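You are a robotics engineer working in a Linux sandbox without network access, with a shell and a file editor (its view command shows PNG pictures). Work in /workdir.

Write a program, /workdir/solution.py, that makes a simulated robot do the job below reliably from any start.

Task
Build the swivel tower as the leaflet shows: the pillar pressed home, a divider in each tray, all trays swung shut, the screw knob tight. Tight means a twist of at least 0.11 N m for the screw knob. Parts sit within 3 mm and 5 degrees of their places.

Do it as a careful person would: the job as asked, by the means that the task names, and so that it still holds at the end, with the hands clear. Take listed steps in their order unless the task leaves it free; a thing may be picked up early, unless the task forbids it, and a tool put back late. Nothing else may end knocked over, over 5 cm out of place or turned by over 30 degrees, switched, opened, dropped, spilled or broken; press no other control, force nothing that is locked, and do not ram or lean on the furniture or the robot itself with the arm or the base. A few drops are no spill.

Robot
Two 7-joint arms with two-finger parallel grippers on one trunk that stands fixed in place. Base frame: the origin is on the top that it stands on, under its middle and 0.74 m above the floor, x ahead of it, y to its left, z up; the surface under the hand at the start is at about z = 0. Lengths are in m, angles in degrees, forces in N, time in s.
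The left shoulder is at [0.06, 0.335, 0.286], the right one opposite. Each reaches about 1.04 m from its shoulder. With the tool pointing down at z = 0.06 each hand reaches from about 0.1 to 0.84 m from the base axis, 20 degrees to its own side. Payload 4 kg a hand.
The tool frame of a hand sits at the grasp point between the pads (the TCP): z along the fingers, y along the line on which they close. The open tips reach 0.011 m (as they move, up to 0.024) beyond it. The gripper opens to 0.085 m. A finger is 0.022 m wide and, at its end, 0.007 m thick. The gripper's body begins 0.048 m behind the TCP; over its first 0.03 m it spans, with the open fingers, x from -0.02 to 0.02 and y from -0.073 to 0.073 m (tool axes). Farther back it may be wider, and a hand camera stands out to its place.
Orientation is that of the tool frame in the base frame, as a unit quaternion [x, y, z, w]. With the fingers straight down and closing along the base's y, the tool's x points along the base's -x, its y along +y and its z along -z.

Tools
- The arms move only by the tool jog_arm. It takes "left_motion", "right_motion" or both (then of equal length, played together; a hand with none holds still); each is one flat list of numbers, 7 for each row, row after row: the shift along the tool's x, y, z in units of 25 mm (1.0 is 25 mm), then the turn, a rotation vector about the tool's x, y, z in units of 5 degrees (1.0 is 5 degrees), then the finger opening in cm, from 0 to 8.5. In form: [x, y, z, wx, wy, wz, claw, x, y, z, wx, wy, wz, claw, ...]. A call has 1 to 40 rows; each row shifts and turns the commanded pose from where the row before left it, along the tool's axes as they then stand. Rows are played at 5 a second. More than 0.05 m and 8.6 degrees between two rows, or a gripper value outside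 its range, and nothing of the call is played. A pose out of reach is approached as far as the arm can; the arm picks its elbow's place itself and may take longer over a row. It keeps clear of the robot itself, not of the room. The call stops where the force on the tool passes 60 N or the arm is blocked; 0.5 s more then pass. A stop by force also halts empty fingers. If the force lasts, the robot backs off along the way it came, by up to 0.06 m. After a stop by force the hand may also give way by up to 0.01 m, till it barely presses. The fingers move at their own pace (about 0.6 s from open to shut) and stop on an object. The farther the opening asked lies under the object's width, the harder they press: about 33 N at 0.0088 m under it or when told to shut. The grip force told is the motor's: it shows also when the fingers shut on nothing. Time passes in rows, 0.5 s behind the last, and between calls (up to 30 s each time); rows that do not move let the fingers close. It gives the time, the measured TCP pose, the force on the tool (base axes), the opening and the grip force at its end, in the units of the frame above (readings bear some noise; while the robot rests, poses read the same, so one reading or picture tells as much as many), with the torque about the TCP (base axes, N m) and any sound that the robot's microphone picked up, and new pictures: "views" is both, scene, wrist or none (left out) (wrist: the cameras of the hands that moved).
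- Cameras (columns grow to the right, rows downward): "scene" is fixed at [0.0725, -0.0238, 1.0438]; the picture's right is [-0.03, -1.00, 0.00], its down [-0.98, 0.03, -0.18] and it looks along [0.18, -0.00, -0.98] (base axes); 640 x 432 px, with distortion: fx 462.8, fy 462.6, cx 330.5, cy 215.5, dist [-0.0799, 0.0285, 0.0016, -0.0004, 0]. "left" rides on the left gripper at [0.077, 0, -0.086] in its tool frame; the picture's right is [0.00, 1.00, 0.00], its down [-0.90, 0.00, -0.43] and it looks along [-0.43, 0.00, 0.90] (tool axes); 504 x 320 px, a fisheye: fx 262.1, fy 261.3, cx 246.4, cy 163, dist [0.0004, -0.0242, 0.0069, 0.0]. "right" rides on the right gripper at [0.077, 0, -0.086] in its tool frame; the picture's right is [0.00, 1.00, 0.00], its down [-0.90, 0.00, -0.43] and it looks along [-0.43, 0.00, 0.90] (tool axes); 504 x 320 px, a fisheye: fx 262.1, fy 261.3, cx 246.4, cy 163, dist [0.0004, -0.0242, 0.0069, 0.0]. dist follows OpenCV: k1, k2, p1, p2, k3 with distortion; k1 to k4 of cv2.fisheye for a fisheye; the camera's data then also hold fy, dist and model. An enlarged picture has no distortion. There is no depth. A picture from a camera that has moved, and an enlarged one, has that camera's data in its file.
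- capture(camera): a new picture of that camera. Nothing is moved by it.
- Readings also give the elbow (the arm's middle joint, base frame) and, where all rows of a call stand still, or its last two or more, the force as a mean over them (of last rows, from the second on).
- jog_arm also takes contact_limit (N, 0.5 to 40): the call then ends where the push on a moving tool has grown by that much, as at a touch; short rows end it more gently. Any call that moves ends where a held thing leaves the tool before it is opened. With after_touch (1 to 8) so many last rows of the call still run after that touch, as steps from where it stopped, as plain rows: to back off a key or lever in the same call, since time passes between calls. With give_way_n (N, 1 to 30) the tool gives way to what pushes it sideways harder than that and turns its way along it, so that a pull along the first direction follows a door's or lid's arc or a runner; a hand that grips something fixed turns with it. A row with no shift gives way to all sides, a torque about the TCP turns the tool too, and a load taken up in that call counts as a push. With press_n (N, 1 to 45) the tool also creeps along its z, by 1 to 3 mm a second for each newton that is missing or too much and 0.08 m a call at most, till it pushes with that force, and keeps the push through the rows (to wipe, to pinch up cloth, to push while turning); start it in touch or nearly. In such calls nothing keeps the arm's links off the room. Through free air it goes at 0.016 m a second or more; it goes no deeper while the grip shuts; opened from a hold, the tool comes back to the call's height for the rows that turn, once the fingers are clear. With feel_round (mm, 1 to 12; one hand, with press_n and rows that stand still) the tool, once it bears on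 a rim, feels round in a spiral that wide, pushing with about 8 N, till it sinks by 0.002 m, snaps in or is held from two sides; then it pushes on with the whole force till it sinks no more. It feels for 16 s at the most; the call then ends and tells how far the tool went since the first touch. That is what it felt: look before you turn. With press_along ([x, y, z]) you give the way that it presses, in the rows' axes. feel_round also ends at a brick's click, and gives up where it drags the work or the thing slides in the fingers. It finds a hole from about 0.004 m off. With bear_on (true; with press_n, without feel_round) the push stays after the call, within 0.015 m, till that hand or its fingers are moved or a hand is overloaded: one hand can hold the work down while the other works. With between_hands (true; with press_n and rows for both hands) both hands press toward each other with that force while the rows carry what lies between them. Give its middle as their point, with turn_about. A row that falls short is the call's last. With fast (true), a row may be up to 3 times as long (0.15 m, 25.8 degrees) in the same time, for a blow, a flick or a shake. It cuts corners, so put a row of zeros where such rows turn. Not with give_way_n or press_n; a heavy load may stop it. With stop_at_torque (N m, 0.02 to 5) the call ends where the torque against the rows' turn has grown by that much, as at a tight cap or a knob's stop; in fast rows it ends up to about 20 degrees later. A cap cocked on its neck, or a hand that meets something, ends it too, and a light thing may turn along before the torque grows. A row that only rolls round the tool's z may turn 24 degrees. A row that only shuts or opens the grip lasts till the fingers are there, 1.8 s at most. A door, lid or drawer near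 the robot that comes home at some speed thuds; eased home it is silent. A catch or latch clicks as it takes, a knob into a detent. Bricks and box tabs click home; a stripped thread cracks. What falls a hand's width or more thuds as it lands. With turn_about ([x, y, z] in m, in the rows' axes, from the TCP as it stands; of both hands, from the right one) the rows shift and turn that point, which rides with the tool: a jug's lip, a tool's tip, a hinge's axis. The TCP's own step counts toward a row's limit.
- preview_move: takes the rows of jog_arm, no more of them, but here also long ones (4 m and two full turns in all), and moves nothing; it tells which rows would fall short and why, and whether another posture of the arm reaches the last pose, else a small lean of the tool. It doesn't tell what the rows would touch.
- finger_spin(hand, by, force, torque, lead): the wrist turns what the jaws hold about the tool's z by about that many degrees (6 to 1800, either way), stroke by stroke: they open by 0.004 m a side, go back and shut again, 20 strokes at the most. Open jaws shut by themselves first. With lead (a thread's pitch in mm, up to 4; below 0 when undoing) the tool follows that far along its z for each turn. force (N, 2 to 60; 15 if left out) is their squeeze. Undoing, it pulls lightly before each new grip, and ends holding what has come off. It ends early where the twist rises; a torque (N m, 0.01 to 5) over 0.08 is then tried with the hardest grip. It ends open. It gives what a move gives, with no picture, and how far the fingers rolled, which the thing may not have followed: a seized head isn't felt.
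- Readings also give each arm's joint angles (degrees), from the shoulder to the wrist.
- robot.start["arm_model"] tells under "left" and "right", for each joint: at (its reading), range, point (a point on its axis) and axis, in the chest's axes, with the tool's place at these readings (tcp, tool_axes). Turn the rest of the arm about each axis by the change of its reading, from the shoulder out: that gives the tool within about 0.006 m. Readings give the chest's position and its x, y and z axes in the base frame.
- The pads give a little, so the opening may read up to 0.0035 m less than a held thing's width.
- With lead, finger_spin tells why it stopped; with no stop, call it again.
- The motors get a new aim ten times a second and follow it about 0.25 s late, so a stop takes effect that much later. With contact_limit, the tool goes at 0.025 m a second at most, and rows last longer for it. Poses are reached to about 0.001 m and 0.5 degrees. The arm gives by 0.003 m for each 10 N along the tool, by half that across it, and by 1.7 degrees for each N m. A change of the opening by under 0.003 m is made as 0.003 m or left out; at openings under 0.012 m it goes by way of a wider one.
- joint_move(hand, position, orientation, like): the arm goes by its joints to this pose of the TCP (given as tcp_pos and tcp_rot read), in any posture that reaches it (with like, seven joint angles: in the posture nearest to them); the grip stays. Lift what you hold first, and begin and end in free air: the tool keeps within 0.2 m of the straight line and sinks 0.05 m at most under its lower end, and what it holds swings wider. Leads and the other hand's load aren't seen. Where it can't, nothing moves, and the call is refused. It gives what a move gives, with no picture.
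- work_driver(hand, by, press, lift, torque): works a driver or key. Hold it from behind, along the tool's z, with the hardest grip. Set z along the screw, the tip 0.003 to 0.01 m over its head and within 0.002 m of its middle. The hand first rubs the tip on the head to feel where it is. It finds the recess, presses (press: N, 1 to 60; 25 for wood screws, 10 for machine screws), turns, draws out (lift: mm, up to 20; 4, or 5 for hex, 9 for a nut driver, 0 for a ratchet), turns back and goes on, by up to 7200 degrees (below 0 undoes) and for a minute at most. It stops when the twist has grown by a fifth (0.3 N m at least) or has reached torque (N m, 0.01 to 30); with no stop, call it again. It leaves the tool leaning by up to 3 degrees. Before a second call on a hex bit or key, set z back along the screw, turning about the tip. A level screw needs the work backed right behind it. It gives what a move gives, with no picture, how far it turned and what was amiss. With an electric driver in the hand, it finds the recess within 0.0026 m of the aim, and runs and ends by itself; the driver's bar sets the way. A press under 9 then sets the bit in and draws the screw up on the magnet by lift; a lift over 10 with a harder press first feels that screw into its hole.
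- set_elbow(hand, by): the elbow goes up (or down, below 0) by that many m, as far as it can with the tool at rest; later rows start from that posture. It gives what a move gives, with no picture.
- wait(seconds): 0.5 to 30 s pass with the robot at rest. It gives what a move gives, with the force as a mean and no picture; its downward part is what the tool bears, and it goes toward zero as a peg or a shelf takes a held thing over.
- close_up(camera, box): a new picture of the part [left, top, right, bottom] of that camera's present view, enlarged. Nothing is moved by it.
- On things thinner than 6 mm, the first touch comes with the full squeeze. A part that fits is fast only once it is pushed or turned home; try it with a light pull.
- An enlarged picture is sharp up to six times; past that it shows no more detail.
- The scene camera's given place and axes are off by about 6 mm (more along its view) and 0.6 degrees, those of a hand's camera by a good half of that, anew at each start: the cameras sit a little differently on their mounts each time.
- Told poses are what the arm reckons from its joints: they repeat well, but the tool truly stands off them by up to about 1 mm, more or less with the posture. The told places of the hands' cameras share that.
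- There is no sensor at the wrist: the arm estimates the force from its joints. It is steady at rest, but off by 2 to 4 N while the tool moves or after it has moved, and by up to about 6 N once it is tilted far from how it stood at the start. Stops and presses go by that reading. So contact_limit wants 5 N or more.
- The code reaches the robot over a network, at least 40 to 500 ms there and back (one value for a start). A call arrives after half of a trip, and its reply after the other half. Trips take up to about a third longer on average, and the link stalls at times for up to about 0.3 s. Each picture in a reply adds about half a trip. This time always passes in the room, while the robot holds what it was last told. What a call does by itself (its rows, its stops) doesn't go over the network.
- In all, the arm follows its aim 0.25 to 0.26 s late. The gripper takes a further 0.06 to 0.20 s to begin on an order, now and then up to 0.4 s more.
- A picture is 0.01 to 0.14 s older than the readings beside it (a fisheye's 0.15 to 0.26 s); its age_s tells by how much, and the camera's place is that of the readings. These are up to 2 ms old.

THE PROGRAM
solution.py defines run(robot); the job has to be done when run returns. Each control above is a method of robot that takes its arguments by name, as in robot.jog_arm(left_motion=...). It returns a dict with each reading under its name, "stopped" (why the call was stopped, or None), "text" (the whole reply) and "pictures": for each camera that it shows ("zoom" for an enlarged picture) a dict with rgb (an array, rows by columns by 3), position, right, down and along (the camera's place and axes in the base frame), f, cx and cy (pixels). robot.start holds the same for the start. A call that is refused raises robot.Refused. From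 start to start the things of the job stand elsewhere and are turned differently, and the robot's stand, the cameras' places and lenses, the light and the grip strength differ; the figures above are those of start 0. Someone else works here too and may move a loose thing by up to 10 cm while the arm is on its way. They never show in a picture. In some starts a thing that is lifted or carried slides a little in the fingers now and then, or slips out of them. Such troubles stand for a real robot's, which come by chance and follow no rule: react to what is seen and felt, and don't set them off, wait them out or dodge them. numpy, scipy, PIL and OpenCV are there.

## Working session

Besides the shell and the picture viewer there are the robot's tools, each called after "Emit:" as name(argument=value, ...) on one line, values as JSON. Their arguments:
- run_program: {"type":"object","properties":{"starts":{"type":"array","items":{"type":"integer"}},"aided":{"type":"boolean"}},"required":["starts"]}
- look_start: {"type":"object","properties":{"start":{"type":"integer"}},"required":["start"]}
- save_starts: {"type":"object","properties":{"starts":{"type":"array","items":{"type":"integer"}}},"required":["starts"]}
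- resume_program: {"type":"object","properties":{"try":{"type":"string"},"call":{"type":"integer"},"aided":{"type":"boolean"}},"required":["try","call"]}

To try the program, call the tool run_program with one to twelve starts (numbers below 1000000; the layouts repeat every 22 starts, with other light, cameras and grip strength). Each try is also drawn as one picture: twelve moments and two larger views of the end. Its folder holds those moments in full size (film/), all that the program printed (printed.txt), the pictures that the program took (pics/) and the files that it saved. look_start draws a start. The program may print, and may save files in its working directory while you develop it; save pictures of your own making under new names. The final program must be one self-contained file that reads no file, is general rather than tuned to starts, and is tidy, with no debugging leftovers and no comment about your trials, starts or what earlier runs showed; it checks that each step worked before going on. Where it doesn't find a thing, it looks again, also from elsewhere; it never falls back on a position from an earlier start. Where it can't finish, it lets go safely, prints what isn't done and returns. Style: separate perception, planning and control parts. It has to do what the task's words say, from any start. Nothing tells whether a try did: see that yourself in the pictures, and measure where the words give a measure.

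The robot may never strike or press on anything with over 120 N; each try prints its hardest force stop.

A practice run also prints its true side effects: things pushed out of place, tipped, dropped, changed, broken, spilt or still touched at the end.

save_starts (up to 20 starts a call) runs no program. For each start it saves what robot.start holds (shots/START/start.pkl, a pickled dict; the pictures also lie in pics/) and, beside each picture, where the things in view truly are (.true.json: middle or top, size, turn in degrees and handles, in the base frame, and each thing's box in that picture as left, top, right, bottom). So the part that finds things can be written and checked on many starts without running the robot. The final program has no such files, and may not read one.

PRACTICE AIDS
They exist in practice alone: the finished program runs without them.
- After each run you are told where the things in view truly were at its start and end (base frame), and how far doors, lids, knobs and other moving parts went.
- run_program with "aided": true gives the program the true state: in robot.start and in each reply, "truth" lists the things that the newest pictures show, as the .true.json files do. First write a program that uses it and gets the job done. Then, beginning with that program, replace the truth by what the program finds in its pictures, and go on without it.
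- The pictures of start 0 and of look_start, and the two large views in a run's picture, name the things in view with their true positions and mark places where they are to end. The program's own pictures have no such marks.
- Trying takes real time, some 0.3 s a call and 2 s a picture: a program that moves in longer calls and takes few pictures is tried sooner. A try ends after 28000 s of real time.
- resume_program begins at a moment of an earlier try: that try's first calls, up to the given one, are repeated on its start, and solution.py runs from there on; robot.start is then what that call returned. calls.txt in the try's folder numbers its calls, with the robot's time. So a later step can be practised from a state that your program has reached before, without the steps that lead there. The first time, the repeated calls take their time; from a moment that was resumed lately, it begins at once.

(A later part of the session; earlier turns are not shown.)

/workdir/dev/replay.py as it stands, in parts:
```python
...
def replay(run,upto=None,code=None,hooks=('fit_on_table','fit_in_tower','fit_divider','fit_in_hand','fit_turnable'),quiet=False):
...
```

Emit:
run_program(starts=[1,3,4,6,7,8,9,10], aided=true)

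```text
start 1: the program ran to its end; ended at 686 s after 379 calls; force stops 0; side effects: none; picture: runs/017_start1/film.png
truly, at the start (base frame, m): tower foot middle [0.169, -0.089, 0.076], turned -13.0 degrees; blue round tray middle [0.208, -0.273, 0.012], turned -140.0 degrees; white divider middle [0.48, -0.233, 0.018], turned 0.0 degrees; green round tray middle [0.285, 0.225, 0.012], turned -158.0 degrees; white divider middle [0.48, -0.259, 0.018], turned 0.0 degrees; yellow round tray middle [0.35, -0.309, 0.012], turned -165.0 degrees; white divider middle [0.48, -0.285, 0.018], turned 0.0 degrees; orange round tray middle [0.17, 0.063, 0.012], turned -81.0 degrees; white divider middle [0.48, -0.311, 0.018], turned 0.0 degrees; red round tray middle [0.447, 0.108, 0.012], turned -108.0 degrees; white divider middle [0.48, -0.337, 0.018], turned 0.0 degrees; tower lid middle [0.463, -0.041, 0.012], turned -92.0 degrees; white pillar middle [0.475, -0.13, 0.068], turned -90.0 degrees; screw knob middle [0.371, -0.14, 0.011], turned 10.0 degrees; jute twine reel middle [0.395, 0.215, 0.022], turned -90.0 degrees; leaflet middle [0.636, -0.09, 0.133], turned -88.0 degrees
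truly, at the end (base frame, m): tower foot middle [0.168, -0.084, 0.076], turned -35.0 degrees; blue round tray middle [0.172, -0.09, 0.027], turned -35.0 degrees; green round tray middle [0.171, -0.09, 0.051], turned -35.0 degrees; yellow round tray middle [0.172, -0.09, 0.075], turned -35.0 degrees; orange round tray middle [0.172, -0.09, 0.099], turned -35.0 degrees; red round tray middle [0.172, -0.091, 0.123], turned -34.0 degrees; tower lid middle [0.168, -0.081, 0.148], turned -35.0 degrees; white pillar middle [0.128, -0.066, 0.08], turned -66.0 degrees; screw knob middle [0.198, -0.053, 0.154], turned 170.0 degrees; sloping panel middle [0.355, -0.471, 0.043], turned -90.0 degrees; sloping panel middle [0.355, -0.437, 0.043], turned -90.0 degrees; sloping panel middle [0.355, -0.505, 0.043], turned -90.0 degrees; sloping panel middle [0.355, -0.539, 0.043], turned -90.0 degrees; yellow pot lid middle [0.49, -0.448, 0.013], turned -90.0 degrees; orange pot lid middle [0.49, -0.528, 0.013], turned -90.0 degrees; black thread reel middle [0.225, -0.39, 0.017], turned -90.0 degrees
divider of the blue tray: it met something above its place
stroke 248 448 sunk 0.7 tower 0.1 False
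stroke 248 696 sunk 1.5 tower -0.7 False
stroke 248 944 sunk 0.6 tower -0.6 False
stroke 247 1191 sunk 1.2 tower -0.1 False
stroke 248 1438 sunk 0.7 tower 0.1 False
stroke 248 1685 sunk 0.7 tower -0.2 False
stroke 248 1934 sunk 0.9 tower -0.4 False
stroke 166 2100 sunk 0.5 tower -0.6 False
stroke 24 2125 sunk 0.2 tower -0.1 False
stroke 24 2148 sunk 0.3 tower -0.1 False
stroke 24 2172 sunk 0.9 tower 0.2 False
stroke 24 2188 sunk 0.8 tower -4.7 True
stroke 24 2211 sunk 1.9 tower -12.6 False
The tower is built.

start 3: the program ran to its end; ended at 791 s after 375 calls; force stops 0; side effects: none; picture: runs/017_start3/film.png
truly, at the start (base frame, m): tower foot middle [0.262, -0.054, 0.076], turned 74.0 degrees; blue round tray middle [0.186, -0.24, 0.012], turned 156.0 degrees; white divider middle [0.48, -0.233, 0.018], turned 0.0 degrees; green round tray middle [0.261, 0.223, 0.012], turned -100.0 degrees; white divider middle [0.48, -0.259, 0.018], turned 0.0 degrees; yellow round tray middle [0.35, -0.295, 0.012], turned 79.0 degrees; white divider middle [0.48, -0.285, 0.018], turned 0.0 degrees; orange round tray middle [0.248, 0.105, 0.012], turned -84.0 degrees; white divider middle [0.48, -0.311, 0.018], turned 0.0 degrees; red round tray middle [0.462, 0.104, 0.012], turned -92.0 degrees; white divider middle [0.48, -0.337, 0.018], turned 0.0 degrees; tower lid middle [0.414, -0.014, 0.012], turned -87.0 degrees; white pillar middle [0.475, -0.13, 0.068], turned -90.0 degrees; screw knob middle [0.574, -0.347, 0.011], turned -66.0 degrees; jute twine reel middle [0.395, 0.215, 0.022], turned -90.0 degrees; sloping panel middle [0.355, -0.437, 0.043], turned -90.0 degrees
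truly, at the end (base frame, m): tower foot middle [0.246, -0.062, 0.076], turned 52.0 degrees; blue round tray middle [0.252, -0.059, 0.027], turned 52.0 degrees; green round tray middle [0.251, -0.058, 0.051], turned 51.0 degrees; yellow round tray middle [0.252, -0.059, 0.075], turned 51.0 degrees; white divider middle [0.256, -0.064, 0.076], turned -129.0 degrees; orange round tray middle [0.252, -0.059, 0.099], turned 52.0 degrees; white divider middle [0.256, -0.064, 0.1], turned 52.0 degrees; red round tray middle [0.252, -0.059, 0.123], turned 52.0 degrees; white divider middle [0.256, -0.064, 0.124], turned 52.0 degrees; tower lid middle [0.242, -0.063, 0.148], turned 52.0 degrees; white pillar middle [0.226, -0.101, 0.08], turned -129.0 degrees; screw knob middle [0.216, -0.03, 0.154], turned 153.0 degrees; jute twine reel middle [0.395, 0.215, 0.022], turned -90.0 degrees; big cardboard bundle middle [0.465, 0.47, 0.018], turned -90.0 degrees; black thread reel middle [0.225, -0.39, 0.017], turned -90.0 degrees
stroke 248 447 sunk 1.0 tower 0.2 False
stroke 248 694 sunk 2.3 tower 0.3 False
stroke 248 941 sunk 1.5 tower -0.2 False
stroke 248 1188 sunk 2.6 tower -0.0 False
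stroke 248 1435 sunk 2.5 tower 0.2 False
stroke 248 1683 sunk 2.6 tower -1.2 False
stroke 248 1932 sunk 2.3 tower -1.1 False
stroke 168 2100 sunk 2.0 tower 0.6 False
stroke 24 2124 sunk 0.4 tower -0.3 False
stroke 24 2148 sunk 0.1 tower -0.2 False
stroke 24 2172 sunk -0.2 tower 0.1 False
stroke 24 2195 sunk 0.4 tower 0.7 False
stroke 24 2219 sunk 1.1 tower -12.1 False
stroke 24 2242 sunk 2.0 tower -8.9 False
The tower is built.

start 4: the program ran to its end; ended at 690 s after 389 calls; force stops 0; side effects: none; picture: runs/017_start4/film.png
truly, at the start (base frame, m): tower foot middle [0.206, -0.118, 0.076], turned -79.0 degrees; blue round tray middle [0.029, -0.191, 0.012], turned 8.0 degrees; white divider middle [0.43, -0.283, 0.018], turned 0.0 degrees; green round tray middle [0.053, 0.129, 0.012], turned -84.0 degrees; white divider middle [0.43, -0.309, 0.018], turned 0.0 degrees; yellow round tray middle [0.232, -0.299, 0.012], turned -139.0 degrees; white divider middle [0.43, -0.335, 0.018], turned 0.0 degrees; orange round tray middle [0.206, 0.03, 0.012], turned 106.0 degrees; white divider middle [0.43, -0.361, 0.018], turned 0.0 degrees; red round tray middle [0.376, 0.076, 0.012], turned -90.0 degrees; white divider middle [0.43, -0.387, 0.018], turned 0.0 degrees; tower lid middle [0.403, -0.076, 0.012], turned 103.0 degrees; white pillar middle [0.425, -0.18, 0.068], turned -90.0 degrees; screw knob middle [0.36, -0.247, 0.011], turned 98.0 degrees; yellow pot lid middle [0.44, -0.498, 0.013], turned -90.0 degrees; sloping panel middle [0.305, -0.487, 0.043], turned -90.0 degrees
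truly, at the end (base frame, m): tower foot middle [0.225, -0.106, 0.076], turned -108.0 degrees; blue round tray middle [0.22, -0.112, 0.027], turned -106.0 degrees; green round tray middle [0.22, -0.112, 0.051], turned -106.0 degrees; yellow round tray middle [0.221, -0.111, 0.075], turned -107.0 degrees; orange round tray middle [0.221, -0.111, 0.099], turned -107.0 degrees; red round tray middle [0.221, -0.111, 0.123], turned -107.0 degrees; tower lid middle [0.228, -0.105, 0.148], turned -107.0 degrees; white pillar middle [0.229, -0.062, 0.08], turned -139.0 degrees; screw knob middle [0.264, -0.125, 0.154], turned 64.0 degrees; sloping panel middle [0.305, -0.589, 0.043], turned -90.0 degrees; sloping panel middle [0.305, -0.555, 0.043], turned -90.0 degrees; sloping panel middle [0.305, -0.521, 0.043], turned -90.0 degrees; grooved base middle [0.25, -0.75, 0.008], turned -90.0 degrees; low slotted panel middle [0.386, -0.75, 0.023], turned -90.0 degrees; sloping panel middle [0.305, -0.487, 0.043], turned -90.0 degrees; red pot lid middle [0.17, -0.55, 0.013], turned -90.0 degrees
divider of the blue tray: it met something above its place
yellow tray: its sleeve caught on the rod
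stroke 247 447 sunk 1.5 tower -1.7 False
stroke 248 694 sunk 1.6 tower -1.7 False
stroke 248 941 sunk 1.9 tower 0.2 False
stroke 248 1189 sunk 2.8 tower -1.1 False
stroke 248 1437 sunk 2.5 tower -0.2 False
stroke 248 1685 sunk 2.3 tower -1.1 False
stroke 248 1933 sunk 2.5 tower -0.4 False
stroke 167 2100 sunk 2.1 tower 0.2 False
stroke 24 2124 sunk 0.3 tower -0.2 False
stroke 24 2148 sunk 0.1 tower 0.0 False
stroke 24 2172 sunk 0.3 tower -0.3 False
stroke 24 2196 sunk 0.1 tower 0.2 False
stroke 24 2219 sunk 0.0 tower -1.2 False
stroke 24 2243 sunk 2.2 tower -12.1 False
stroke 24 2266 sunk 3.1 tower -3.2 False
The tower is built.

start 6: the program ran to its end; ended at 493 s after 221 calls; force stops 0; side effects: none; picture: runs/017_start6/film.png
truly, at the start (base frame, m): tower foot middle [0.31, 0.252, 0.076], turned -92.0 degrees; blue round tray middle [0.184, 0.1, 0.012], turned 32.0 degrees; white divider middle [0.48, 0.067, 0.018], turned 0.0 degrees; green round tray middle [0.299, 0.47, 0.012], turned 180.0 degrees; white divider middle [0.48, 0.041, 0.018], turned 0.0 degrees; yellow round tray middle [0.344, 0.101, 0.012], turned -146.0 degrees; white divider middle [0.48, 0.015, 0.018], turned 0.0 degrees; orange round tray middle [0.157, 0.424, 0.012], turned -177.0 degrees; white divider middle [0.48, -0.011, 0.018], turned 0.0 degrees; red round tray middle [0.418, 0.404, 0.012], turned 98.0 degrees; white divider middle [0.48, -0.037, 0.018], turned 0.0 degrees; tower lid middle [0.446, 0.281, 0.012], turned -90.0 degrees; white pillar middle [0.475, 0.17, 0.068], turned -90.0 degrees; screw knob middle [0.182, 0.308, 0.011], turned -176.0 degrees; sloping panel middle [0.355, -0.137, 0.043], turned -90.0 degrees; jute twine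 reel middle [0.395, 0.515, 0.022], turned -90.0 degrees
truly, at the end (base frame, m): tower foot middle [0.31, 0.252, 0.076], turned -92.0 degrees; blue round tray middle [0.184, 0.1, 0.012], turned 32.0 degrees; white divider middle [0.48, 0.067, 0.018], turned 0.0 degrees; green round tray middle [0.299, 0.47, 0.012], turned 180.0 degrees; white divider middle [0.48, 0.041, 0.018], turned 0.0 degrees; yellow round tray middle [0.344, 0.101, 0.012], turned -146.0 degrees; white divider middle [0.48, 0.015, 0.018], turned 0.0 degrees; orange round tray middle [0.157, 0.424, 0.012], turned -177.0 degrees; white divider middle [0.48, -0.011, 0.018], turned 0.0 degrees; red round tray middle [0.418, 0.404, 0.012], turned 98.0 degrees; white divider middle [0.48, -0.037, 0.018], turned 0.0 degrees; tower lid middle [0.446, 0.281, 0.012], turned -90.0 degrees; white pillar middle [0.416, 0.206, 0.018], turned 59.0 degrees; screw knob middle [0.182, 0.308, 0.011], turned -176.0 degrees; sloping panel middle [0.355, -0.205, 0.043], turned -90.0 degrees; sloping panel middle [0.355, -0.171, 0.043], turned -90.0 degrees
pillar: the left arm fell short: stopped in row 3 (left hand): the held thing left the tool; the commanded pose is now the measured one
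pillar: the pillar is nowhere to be seen
pillar: the pillar is nowhere to be seen
pillar: the pillar is nowhere to be seen
pillar: the pillar is nowhere to be seen
pillar: the pillar is nowhere to be seen
Stopped, as the pillar would not go into its place. Not done: pillar, blue tray, divider of the blue tray, green tray, divider of the green tray, yellow tray, divider of the yellow tray, orange tray, divider of the orange tray, red tray, divider of the red tray, lid, knob, tightening.

start 7: the program ran to its end; ended at 393 s after 210 calls; force stops 0; side effects: none; picture: runs/017_start7/film.png
truly, at the start (base frame, m): tower foot middle [0.24, -0.056, 0.076], turned 93.0 degrees; blue round tray middle [0.255, -0.21, 0.012], turned -177.0 degrees; white divider middle [0.48, -0.233, 0.018], turned 0.0 degrees; green round tray middle [0.168, 0.214, 0.012], turned 66.0 degrees; white divider middle [0.48, -0.259, 0.018], turned 0.0 degrees; yellow round tray middle [0.372, -0.171, 0.012], turned 4.0 degrees; white divider middle [0.48, -0.285, 0.018], turned 0.0 degrees; orange round tray middle [0.188, 0.081, 0.012], turned 70.0 degrees; white divider middle [0.48, -0.311, 0.018], turned 0.0 degrees; red round tray middle [0.432, 0.133, 0.012], turned -86.0 degrees; white divider middle [0.48, -0.337, 0.018], turned 0.0 degrees; tower lid middle [0.392, 0.0, 0.012], turned -110.0 degrees; white pillar middle [0.475, -0.13, 0.068], turned -90.0 degrees; screw knob middle [0.361, -0.277, 0.011], turned -109.0 degrees; jute twine reel middle [0.395, 0.215, 0.022], turned -90.0 degrees; sloping panel middle [0.355, -0.437, 0.043], turned -90.0 degrees
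truly, at the end (base frame, m): tower foot middle [0.239, -0.056, 0.076], turned 94.0 degrees; blue round tray middle [0.242, -0.05, 0.027], turned 93.0 degrees; green round tray middle [0.242, -0.05, 0.051], turned 93.0 degrees; white divider middle [0.248, -0.051, 0.052], turned -87.0 degrees; yellow round tray middle [0.242, -0.05, 0.075], turned 93.0 degrees; orange round tray middle [0.241, -0.049, 0.099], turned 94.0 degrees; white divider middle [0.48, -0.311, 0.018], turned 0.0 degrees; red round tray middle [0.432, 0.133, 0.012], turned -86.0 degrees; white divider middle [0.48, -0.337, 0.018], turned 0.0 degrees; tower lid middle [0.392, 0.0, 0.012], turned -110.0 degrees; white pillar middle [0.251, -0.098, 0.08], turned -101.0 degrees; screw knob middle [0.361, -0.277, 0.011], turned -109.0 degrees; sloping panel middle [0.355, -0.437, 0.043], turned -90.0 degrees; yellow pot lid middle [0.49, -0.448, 0.013], turned -90.0 degrees; sloping panel middle [0.355, -0.471, 0.043], turned -90.0 degrees; leaflet middle [0.639, -0.09, 0.133], turned -90.0 degrees
divider of the orange tray: it found no way there; nothing moved
divider of the orange tray: it found no way there; nothing moved
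divider of the orange tray: it found no way there; nothing moved
divider of the orange tray: it found no way there; nothing moved
divider of the orange tray: it found no way there; nothing moved
divider of the orange tray: it found no way there; nothing moved
Stopped, as the divider of the orange tray would not go into its place. Not done: divider of the orange tray, red tray, divider of the red tray, lid, knob, tightening.

start 8: the program ran to its end; ended at 844 s after 402 calls; force stops 0; side effects: none; picture: runs/017_start8/film.png
truly, at the start (base frame, m): tower foot middle [0.189, -0.108, 0.076], turned 2.0 degrees; blue round tray middle [0.217, -0.262, 0.012], turned -66.0 degrees; white divider middle [0.48, -0.233, 0.018], turned 0.0 degrees; green round tray middle [0.16, 0.229, 0.012], turned -82.0 degrees; white divider middle [0.48, -0.259, 0.018], turned 0.0 degrees; yellow round tray middle [0.369, -0.314, 0.012], turned -10.0 degrees; white divider middle [0.48, -0.285, 0.018], turned 0.0 degrees; orange round tray middle [0.294, 0.073, 0.012], turned -87.0 degrees; white divider middle [0.48, -0.311, 0.018], turned 0.0 degrees; red round tray middle [0.462, 0.119, 0.012], turned 119.0 degrees; white divider middle [0.48, -0.337, 0.018], turned 0.0 degrees; tower lid middle [0.365, -0.117, 0.012], turned -5.0 degrees; white pillar middle [0.475, -0.13, 0.068], turned -90.0 degrees; screw knob middle [0.642, -0.365, 0.011], turned 84.0 degrees; jute twine reel middle [0.395, 0.215, 0.022], turned -90.0 degrees; yellow pot lid middle [0.49, -0.448, 0.013], turned -90.0 degrees
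truly, at the end (base frame, m): tower foot middle [0.194, -0.107, 0.076], turned -3.0 degrees; blue round tray middle [0.2, -0.11, 0.027], turned -3.0 degrees; green round tray middle [0.203, -0.11, 0.051], turned 0.0 degrees; yellow round tray middle [0.2, -0.11, 0.075], turned -2.0 degrees; orange round tray middle [0.2, -0.11, 0.099], turned -2.0 degrees; red round tray middle [0.201, -0.11, 0.123], turned -2.0 degrees; tower lid middle [0.192, -0.105, 0.148], turned -2.0 degrees; white pillar middle [0.151, -0.114, 0.08], turned -122.0 degrees; screw knob middle [0.202, -0.064, 0.154], turned -124.0 degrees; sloping panel middle [0.355, -0.437, 0.043], turned -90.0 degrees; sloping panel middle [0.355, -0.471, 0.043], turned -90.0 degrees; yellow pot lid middle [0.49, -0.448, 0.013], turned -90.0 degrees; sloping panel middle [0.355, -0.505, 0.043], turned -90.0 degrees; sloping panel middle [0.355, -0.539, 0.043], turned -90.0 degrees; orange pot lid middle [0.49, -0.528, 0.013], turned -90.0 degrees; black thread reel middle [0.225, -0.39, 0.017], turned -90.0 degrees
divider of the green tray: it met something above its place
lid: the fingers closed to 0.0 mm
stroke 248 448 sunk 1.5 tower -0.1 False
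stroke 247 695 sunk 1.7 tower -0.1 False
stroke 248 943 sunk 1.6 tower -0.3 False
stroke 248 1190 sunk 1.6 tower -0.2 False
stroke 248 1438 sunk 2.3 tower -1.6 False
stroke 248 1685 sunk 1.2 tower 0.0 False
stroke 248 1933 sunk 1.0 tower 0.1 False
stroke 167 2100 sunk 1.1 tower -1.2 False
stroke 24 2124 sunk 0.1 tower 0.1 False
stroke 24 2148 sunk 0.4 tower 0.2 False
stroke 24 2172 sunk 0.1 tower 0.3 False
stroke 24 2195 sunk 0.1 tower -0.2 False
stroke 24 2219 sunk 0.4 tower -0.4 False
stroke 24 2244 sunk 4.5 tower -0.1 False
stroke 24 2261 sunk 3.2 tower -0.5 True
The tower is built.

start 9: the program ran to its end; ended at 304 s after 173 calls; force stops 0; side effects: none; picture: runs/017_start9/film.png
truly, at the start (base frame, m): tower foot middle [0.279, -0.303, 0.076], turned 13.0 degrees; blue round tray middle [0.094, -0.457, 0.012], turned -33.0 degrees; white divider middle [0.48, -0.433, 0.018], turned 0.0 degrees; green round tray middle [0.26, 0.029, 0.012], turned -176.0 degrees; white divider middle [0.48, -0.459, 0.018], turned 0.0 degrees; yellow round tray middle [0.354, -0.466, 0.012], turned -172.0 degrees; white divider middle [0.48, -0.485, 0.018], turned 0.0 degrees; orange round tray middle [0.213, -0.141, 0.012], turned -93.0 degrees; white divider middle [0.48, -0.511, 0.018], turned 0.0 degrees; red round tray middle [0.482, -0.089, 0.012], turned 175.0 degrees; white divider middle [0.48, -0.537, 0.018], turned 0.0 degrees; tower lid middle [0.44, -0.225, 0.012], turned -100.0 degrees; white pillar middle [0.475, -0.33, 0.068], turned -90.0 degrees; screw knob middle [0.229, -0.492, 0.011], turned 90.0 degrees; sloping panel middle [0.355, -0.637, 0.043], turned -90.0 degrees; sloping panel middle [0.355, -0.671, 0.043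], turned -90.0 degrees
truly, at the end (base frame, m): tower foot middle [0.28, -0.305, 0.076], turned 11.0 degrees; blue round tray middle [0.287, -0.306, 0.027], turned 11.0 degrees; white divider middle [0.287, -0.312, 0.028], turned -170.0 degrees; green round tray middle [0.287, -0.306, 0.051], turned 11.0 degrees; white divider middle [0.288, -0.312, 0.052], turned -169.0 degrees; yellow round tray middle [0.356, -0.471, 0.012], turned -169.0 degrees; white divider middle [0.48, -0.485, 0.018], turned 0.0 degrees; orange round tray middle [0.213, -0.141, 0.012], turned -93.0 degrees; white divider middle [0.48, -0.511, 0.018], turned 0.0 degrees; red round tray middle [0.482, -0.089, 0.012], turned 175.0 degrees; white divider middle [0.48, -0.537, 0.018], turned 0.0 degrees; tower lid middle [0.44, -0.225, 0.012], turned -100.0 degrees; white pillar middle [0.24, -0.322, 0.08], turned -78.0 degrees; screw knob middle [0.229, -0.492, 0.011], turned 90.0 degrees; black thread reel middle [0.225, -0.59, 0.017], turned -90.0 degrees; sloping panel middle [0.355, -0.637, 0.043], turned -90.0 degrees
yellow tray: its sleeve caught on the rod
yellow tray: its place is out of reach with this grip
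yellow tray: it is not plainly seen in the hand
yellow tray: it is not plainly seen in the hand
yellow tray: it is not plainly seen in the hand
yellow tray: it is not plainly seen in the hand
Stopped, as the yellow tray would not go into its place. Not done: yellow tray, divider of the yellow tray, orange tray, divider of the orange tray, red tray, divider of the red tray, lid, knob, tightening.

start 10: the program crashed; ended at 480 s after 288 calls; force stops 0; side effects: none; picture: runs/017_start10/film.png
truly, at the start (base frame, m): tower foot middle [0.236, -0.008, 0.076], turned -77.0 degrees; blue round tray middle [0.067, -0.183, 0.012], turned -48.0 degrees; white divider middle [0.43, -0.183, 0.018], turned 0.0 degrees; green round tray middle [0.183, 0.285, 0.012], turned -100.0 degrees; white divider middle [0.43, -0.209, 0.018], turned 0.0 degrees; yellow round tray middle [0.258, -0.155, 0.012], turned 76.0 degrees; white divider middle [0.43, -0.235, 0.018], turned 0.0 degrees; orange round tray middle [0.216, 0.151, 0.012], turned -90.0 degrees; white divider middle [0.43, -0.261, 0.018], turned 0.0 degrees; red round tray middle [0.365, 0.182, 0.012], turned -83.0 degrees; white divider middle [0.43, -0.287, 0.018], turned 0.0 degrees; tower lid middle [0.404, 0.046, 0.012], turned -76.0 degrees; white pillar middle [0.425, -0.08, 0.068], turned -90.0 degrees; screw knob middle [0.179, -0.262, 0.011], turned 13.0 degrees; jute twine reel middle [0.345, 0.265, 0.022], turned -90.0 degrees; leaflet middle [0.585, -0.055, 0.133], turned -89.0 degrees
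truly, at the end (base frame, m): tower foot middle [0.242, 0.019, 0.076], turned -63.0 degrees; blue round tray middle [0.243, 0.013, 0.027], turned -62.0 degrees; white divider middle [0.43, -0.183, 0.018], turned 0.0 degrees; green round tray middle [0.243, 0.013, 0.051], turned -62.0 degrees; white divider middle [0.43, -0.209, 0.018], turned 0.0 degrees; yellow round tray middle [0.243, 0.013, 0.075], turned -62.0 degrees; orange round tray middle [0.243, 0.013, 0.099], turned -63.0 degrees; red round tray middle [0.365, 0.182, 0.012], turned -83.0 degrees; white divider middle [0.237, 0.011, 0.076], turned 118.0 degrees; tower lid middle [0.404, 0.046, 0.012], turned -76.0 degrees; white pillar middle [0.214, 0.053, 0.08], turned -102.0 degrees; screw knob middle [0.179, -0.262, 0.011], turned 13.0 degrees; sloping panel middle [0.305, -0.387, 0.043], turned -90.0 degrees; yellow pot lid middle [0.44, -0.398, 0.013], turned -90.0 degrees; sloping panel middle [0.305, -0.421, 0.043], turned -90.0 degrees; sloping panel middle [0.305, -0.455, 0.043], turned -90.0 degrees
blue tray: the fingers closed to 0.0 mm
yellow tray: its sleeve caught on the rod
yellow tray: its sleeve caught on the rod
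yellow tray: its sleeve caught on the rod
yellow tray: its sleeve caught on the rod
divider of the yellow tray: it met something above its place
orange tray: the fingers met something on the way down
orange tray: its sleeve caught on the rod
Traceback (most recent call last):
  File "solution.py", line 2233, in run
    _job(robot).run()
    ~~~~~~~~~~~~~~~^^
  File "solution.py", line 1661, in run
    self.persist(step, self.add)
    ~~~~~~~~~~~~^^^^^^^^^^^^^^^^
  File "solution.py", line 1674, in persist
    return action(step)
  File "solution.py", line 1683, in add
    self.fetch(step)
    ~~~~~~~~~~^^^^^^
  File "solution.py", line 1864, in fetch
    self.scene.loose[step.name] = self.look_for(step.name, self.last_seen[step.name])
                                  ~~~~~~~~~~~~~^^^^^^^^^^^^^^^^^^^^^^^^^^^^^^^^^^^^^^
  File "solution.py", line 1743, in look_for
    body = views and self.recognise(name, views, spot, 0.22)
                     ~~~~~~~~~~~~~~^^^^^^^^^^^^^^^^^^^^^^^^^
  File "solution.py", line 1733, in recognise
    return finder.find(name)
           ~~~~~~~~~~~^^^^^^
  File "solution.py", line 750, in find
    raise RuntimeError("no divider finder yet")
RuntimeError: no divider finder yet
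```

```bash
cd /workdir/dev; python r6.py 017_start{1,3,4,6,7,8,9,10} | cut -c1-200; cat r5.py r7.py r2.py util.py
```

```text
017_start1
  slide lift 4 call 96 green round tray 14.7s [ 1.7 -1.7 -0.3] tilt 0
  lifts 23
017_start3
  slide lift 3 call 62 white divider 7.0s [-1.6 -0.7  0.9] tilt 1
  lifts 23
017_start4
  slide lift 1 call 18 white pillar 9.0s [ 0.2 -0.4  2.1] tilt 0
  slide lift 2 call 38 blue round tray 6.3s [ 1.6 -0.1  1. ] tilt 3
  slide lift 3 call 67 white divider 15.9s [ 2.3 -0.  -1. ] tilt 1
  slide lift 5 call 115 white divider 8.5s [ 1.4 -1.1 -0.5] tilt 0
  slide lift 6 call 145 yellow round tray 16.4s [1.1 1.5 0.4] tilt 0
  slide lift 7 call 166 white divider 6.5s [ 1.8 -0.6 -0.3] tilt 0
  slide lift 8 call 185 orange round tray 8.7s [-1.8  0.4 -0.8] tilt 0
  slide lift 12 call 266 tower lid 8.8s [ 1.6  1.3 -0.4] tilt 0
  slide lift 12 call 268 tower lid 10.7s [ 0.6  1.5 -1.1] tilt 0
  lifts 23
017_start6
  SLIP lift 1 call 21 white pillar 4.6s [474. 170. 249.] from [475. 170. 120.]  -> ([0.416, 0.206, 0.018], 59.0, 84)
  lifts 1
017_start7
  slide lift 2 call 38 blue round tray 12.6s [-1.3  1.7 -0.4] tilt 0
  slide lift 3 call 62 white divider 9.7s [-0.7  1.6 -0.7] tilt 0
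  slide lift 5 call 105 white divider 14.9s [-0.3  2.2  0. ] tilt 0
  slide lift 6 call 125 yellow round tray 7.1s [-0.9 -2.  -0.1] tilt 0
  lifts 9
017_start8
  lifts 25
017_start9
  slide lift 6 call 121 yellow round tray 17.1s [-4.1  0.4 -5.8] tilt 12
  slide lift 6 call 123 yellow round tray 20.1s [3.  0.7 6.4] tilt 4
  lifts 7
017_start10
  slide lift 5 call 85 white divider 8.2s [-0.5  1.8  0.5] tilt 0
  slide lift 6 call 109 green round tray 12.2s [-1.7  0.5 -0.3] tilt 12
  slide lift 6 call 113 green round tray 20.2s [ 1.5 -1.6 -0.3] tilt 12
  slide lift 6 call 115 green round tray 24.0s [-1.7  0.9  0.3] tilt 12
  slide lift 7 call 140 white divider 6.5s [-0.9  2.   0.4] tilt 1
  slide lift 8 call 160 yellow round tray 13.2s [ 1.2 -1.4  0.3] tilt 0
  slide lift 8 call 169 yellow round tray 22.4s [ 0.2  0.9 -7.6] tilt 10
  slide lift 8 call 171 yellow round tray 25.2s [-1.3 -0.3  6.5] tilt 3
  slide lift 8 call 174 yellow round tray 28.4s [ 1.1 -0.  -5.2] tilt 0
  slide lift 8 call 178 yellow round tray 33.8s [-0.5 -0.8 -1.6] tilt 4
  slide lift 9 call 221 white divider 8.2s [-0.6  1.9  0.1] tilt 1
  lifts 10
from util import *; from replay import *
run=sys.argv[1]; key=sys.argv[2]; log=load(f'/workdir/runs/{run}/log.pkl')
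for n in eval(sys.argv[3]):
    name,kw,r=log[n]
    if isinstance(r,str): print(n,name,'REFUSED',r[:200]); continue
    h='left' if 'left_motion' in kw or kw.get('hand')=='left' or kw.get('camera')=='left' else 'right'
    o=f"{n} {name[:5]} {h[0]}"
    if h+'_tcp_pos' in r:
        p=np.array(r[h+'_tcp_pos']); o+=f" t{r['clock']:.0f} {(p/MM).round().astype(int).tolist()} g{r[h+'_finger_gap']/MM:.1f} F{np.round(r[h+'_wrist_force']).astype(int).tolist()} {'cl' if 'contact_limit' in kw else ''} {(r['stopped'] or '')[26:60]} {r.get('heard','')}"
    T=[t for t in r.get('truth',[]) if key in t['name'] and not (key=='divider' and abs(t['centre'][2]-0.018)<1e-4 and t['yaw']==0)]
    if key=='divider': T=T[-1:]
    print(o,[((np.array(t['centre'])/MM).round().astype(int).tolist(),t['yaw'],t['tilt']) for t in T])
"""r7.py run from: knob calls with relative angle and torque."""
from util import *; from replay import *
log=load(f'/workdir/runs/{sys.argv[1]}/log.pkl')
for n in eval(sys.argv[2]):
    name,kw,r=log[n]
    if name!='jog_arm' or isinstance(r,str): continue
    h='left' if 'left_motion' in kw else 'right'; T={t['name']:t for t in r.get('truth',[])}; k,f=T.get('screw knob'),T.get('tower foot') or T.get('tower lid')
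    print(n,h[0],'press' if 'press_n' in kw else '     ',f"t{r['clock']:.0f}",(np.array(r[h+'_tcp_pos'])/MM).round(1),f"g{r[h+'_finger_gap']/MM:.0f}",np.round(r[h+'_wrist_force']).astype(int),'Tz',r[h+'_ft_torque'][2],(r['stopped'] or '')[26:50],r.get('heard',''),k and f and (np.round(np.array(k['centre'])/MM).astype(int).tolist(),k['tilt'],round(wrap(k['yaw']-f['yaw'])),f['yaw']))
from util import *; from replay import *
run=sys.argv[1]; ids=eval(sys.argv[3]); m,job,robot,ev=replay(run,int(sys.argv[2]),quiet=True)
ims=[]
for i in ids:
    e=ev[i]; v=e['views'][0]
    ims.append(overlay(v,[e['body']],e['solids'],scale=1.25 if v.size[1]>400 else 2,crop=630,label=f"{i} n{e['n']} {e['caller']} {float(e['res']):.2f}"))
    print(i,e['n'],e['caller'],round(float(e['res']),2),(e['body'].pose[:3,3]/MM).round(1),round(yaw_of(e['body'].pose),1))
    for t in e['truth']:
        if norm(np.array(t['centre'][:2])-e['body'].pose[:2,3])<0.06: print('    ',t['name'],(true_pose(t)[:3,3]/MM).round(1),t['yaw'],t['tilt'])
save(ims,3)
import pickle,sys,json,time; sys.path.insert(0,'/workdir/dev')
from core import *
from mont import mont; from PIL import Image
np.set_printoptions(precision=3,suppress=True,linewidth=200)
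def save(ims,cols=3,f='/workdir/dev/v.png'): Image.fromarray(mont(ims,cols)).save(f)
def overlay(view,bodies,solids=(),scale=2,crop=None,label='',gain=1.0):
    im=cv2.resize(np.clip(view.picture['rgb']*gain,0,255).astype(np.uint8),None,fx=scale,fy=scale,interpolation=cv2.INTER_CUBIC)
    allp=[]
    for b in bodies:
        oth=[s for o in bodies if o is not b for s in o.solids()]
        t=EdgeTrace(b,view,[*solids,*oth])
        if t.count<1: continue
        bl=t.blur(0.4*MM); t.scan(2*bl.max()); off,w=t.nearest(bl)
        for p,ww in zip(t.pixels,w):
            cv2.circle(im,tuple(np.rint(((p+0.5)*scale-0.5)*8).astype(int)),8,(0,255,0) if ww>0.4 else (255,0,255),-1,cv2.LINE_AA,3)
        allp.append(t.pixels)
    if crop and allp:
        c=(np.vstack(allp).min(0)+np.vstack(allp).max(0))/2*scale
        x,y=np.clip(c-crop/2,0,np.maximum(np.array(im.shape[1::-1])-crop,0)).astype(int); im=im[y:y+crop,x:x+crop].copy()
    cv2.putText(im,label,(4,16),0,0.5,(255,255,0),1)
    return im
OFF={'tower foot':(6.5,-8.5),'tower lid':(9.5,-11)}
def true_pose(t):
    off=OFF.get(t['name'],(0,-6.5) if 'tray' in t['name'] else (0,0))
    return shift(t['centre'][0],t['centre'][1],t['foot_top_z'][0])@turn_z(t['yaw'])@shift(off[0]*MM,off[1]*MM)
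def shape_of(n):
    return TRAY if 'tray' in n else {'tower foot':FOOT,'tower lid':LID,'white pillar':PILLAR,'white divider':DIVIDER,'screw knob':KNOB}.get(n)
def zoom(path,mount=None):
    p=pickle.load(open(path,'rb'))
    cover=[s.moved(p['tool']) for s in hand_solids(p['gap'])+finger_solids(p['gap'])] if 'tool' in p else []
    return View(p,mount or Mount(0.004,0.4),cover)
def fitdims(make,p0,items,doubts=(1.5,1,0.7,0.5,0.3,0.25,0.2,0.2),solids=(),prior=3.0):
    """items: (pose, view); make(p)->Shape with constant sample count"""
    p=np.array(p0,float)
    for d in doubts:
        A=np.eye(len(p))/prior**2; b=A@(np.array(p0)-p); ws=[]
        for pose,v in items:
            sh=make(p); t=EdgeTrace(Body(sh,pose),v,solids)
            if t.count<3: continue
            eye=place(inv(pose),v.pose[:3,3]); S=sh.samples(eye)[:,:3]
            idx=[np.argmin(norm(S-l,axis=1)) for l in t.local]
            bl=t.blur(d*MM); t.scan(2.5*bl.max()); off,w=t.nearest(bl); ws.append(w.mean())
            J=[]
            for k in range(len(p)):
                q=p.copy(); q[k]+=1e-4; S2=make(q).samples(eye)[:,:3]
                if len(S2)!=len(S): q[k]-=2e-4; S2=2*S-make(q).samples(eye)[:,:3]
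                J.append((t.pull*((S2-S)[idx]@pose[:3,:3].T)).sum(1)/1e-4)
            J=np.array(J).T; w=w/t.blur(0.2*MM)**2
            A+=J.T@(J*w[:,None]); b+=J.T@(off*w)
        p+=np.linalg.solve(A,b)
    return p,np.sqrt(np.diag(inv(A))),np.array(ws)
```

View /workdir/runs/017_start6/film.png

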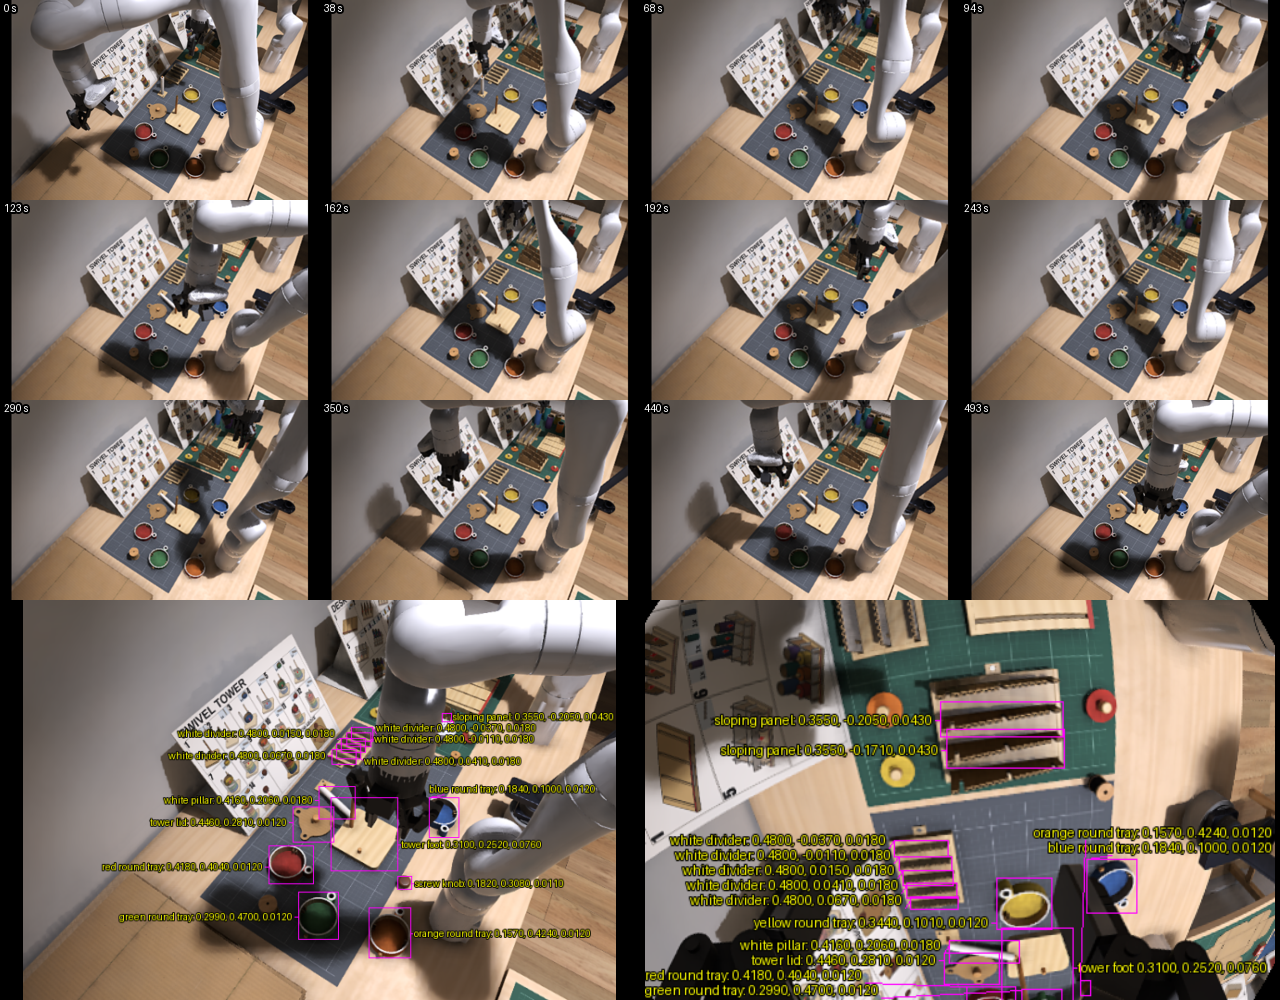

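```bash
cd /workdir/dev; python - <<'EOF'
from replay import *
for s in (1,4,7,8,9,10):
    print('start',s)
    try: replay(f'017_start{s}',hooks=())
    except RuntimeError as e: print(e)
EOF
```

```text
start 1
[70] divider of the blue tray: it met something above its place
[298] stroke 248 448 sunk 0.7 tower 0.1 False
[306] stroke 248 696 sunk 1.5 tower -0.7 False
[314] stroke 248 944 sunk 0.6 tower -0.6 False
[322] stroke 247 1191 sunk 1.2 tower -0.1 False
[330] stroke 248 1438 sunk 0.7 tower 0.1 False
[338] stroke 248 1685 sunk 0.7 tower -0.2 False
[346] stroke 248 1934 sunk 0.9 tower -0.4 False
[354] stroke 166 2100 sunk 0.5 tower -0.6 False
[356] stroke 24 2125 sunk 0.2 tower -0.1 False
[358] stroke 24 2148 sunk 0.3 tower -0.1 False
[360] stroke 24 2172 sunk 0.9 tower 0.2 False
[368] stroke 24 2188 sunk 0.8 tower -4.7 True
[376] stroke 24 2211 sunk 1.9 tower -12.6 False
[378] The tower is built.
start 4
[66] divider of the blue tray: it met something above its place
[141] yellow tray: its sleeve caught on the rod
[302] stroke 247 447 sunk 1.5 tower -1.7 False
[310] stroke 248 694 sunk 1.6 tower -1.7 False
[318] stroke 248 941 sunk 1.9 tower 0.2 False
[326] stroke 248 1189 sunk 2.8 tower -1.1 False
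[335] stroke 248 1437 sunk 2.5 tower -0.2 False
[343] stroke 248 1685 sunk 2.3 tower -1.1 False
[351] stroke 248 1933 sunk 2.5 tower -0.4 False
[359] stroke 167 2100 sunk 2.1 tower 0.2 False
[361] stroke 24 2124 sunk 0.3 tower -0.2 False
[363] stroke 24 2148 sunk 0.1 tower 0.0 False
[365] stroke 24 2172 sunk 0.3 tower -0.3 False
[373] stroke 24 2196 sunk 0.1 tower 0.2 False
[375] stroke 24 2219 sunk 0.0 tower -1.2 False
[377] stroke 24 2243 sunk 2.2 tower -12.1 False
[386] stroke 24 2266 sunk 3.1 tower -3.2 False
[388] The tower is built.
start 7
[188] divider of the orange tray: it found no way there; nothing moved
[192] divider of the orange tray: it found no way there; nothing moved
[196] divider of the orange tray: it found no way there; nothing moved
[200] divider of the orange tray: it found no way there; nothing moved
[202] divider of the orange tray: it found no way there; nothing moved
[204] divider of the orange tray: it found no way there; nothing moved
[205] Stopped, as the divider of the orange tray would not go into its place. Not done: divider of the orange tray, red tray, divider of the red tray, lid, knob, tightening.
start 8
[106] divider of the green tray: it met something above its place
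[252] lid: the fingers closed to 0.0 mm
[316] stroke 248 448 sunk 1.5 tower -0.1 False
[324] stroke 247 695 sunk 1.7 tower -0.1 False
[332] stroke 248 943 sunk 1.6 tower -0.3 False
[340] stroke 248 1190 sunk 1.6 tower -0.2 False
[348] stroke 248 1438 sunk 2.3 tower -1.6 False
[356] stroke 248 1685 sunk 1.2 tower 0.0 False
[364] stroke 248 1933 sunk 1.0 tower 0.1 False
[372] stroke 167 2100 sunk 1.1 tower -1.2 False
[374] stroke 24 2124 sunk 0.1 tower 0.1 False
[376] stroke 24 2148 sunk 0.4 tower 0.2 False
[378] stroke 24 2172 sunk 0.1 tower 0.3 False
[386] stroke 24 2195 sunk 0.1 tower -0.2 False
[388] stroke 24 2219 sunk 0.4 tower -0.4 False
[390] stroke 24 2244 sunk 4.5 tower -0.1 False
[399] stroke 24 2261 sunk 3.2 tower -0.5 True
[401] The tower is built.
start 9
[120] yellow tray: its sleeve caught on the rod
[129] yellow tray: its place is out of reach with this grip
[144] yellow tray: it is not plainly seen in the hand
[151] yellow tray: it is not plainly seen in the hand
[158] yellow tray: it is not plainly seen in the hand
[165] yellow tray: it is not plainly seen in the hand
[168] Stopped, as the yellow tray would not go into its place. Not done: yellow tray, divider of the yellow tray, orange tray, divider of the orange tray, red tray, divider of the red tray, lid, knob, tightening.
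start 10
[36] blue tray: the fingers closed to 0.0 mm
[168] yellow tray: its sleeve caught on the rod
[177] yellow tray: its sleeve caught on the rod
[186] yellow tray: its sleeve caught on the rod
[195] yellow tray: its sleeve caught on the rod
[224] divider of the yellow tray: it met something above its place
[244] orange tray: the fingers met something on the way down
[262] orange tray: its sleeve caught on the rod
no divider finder yet
```

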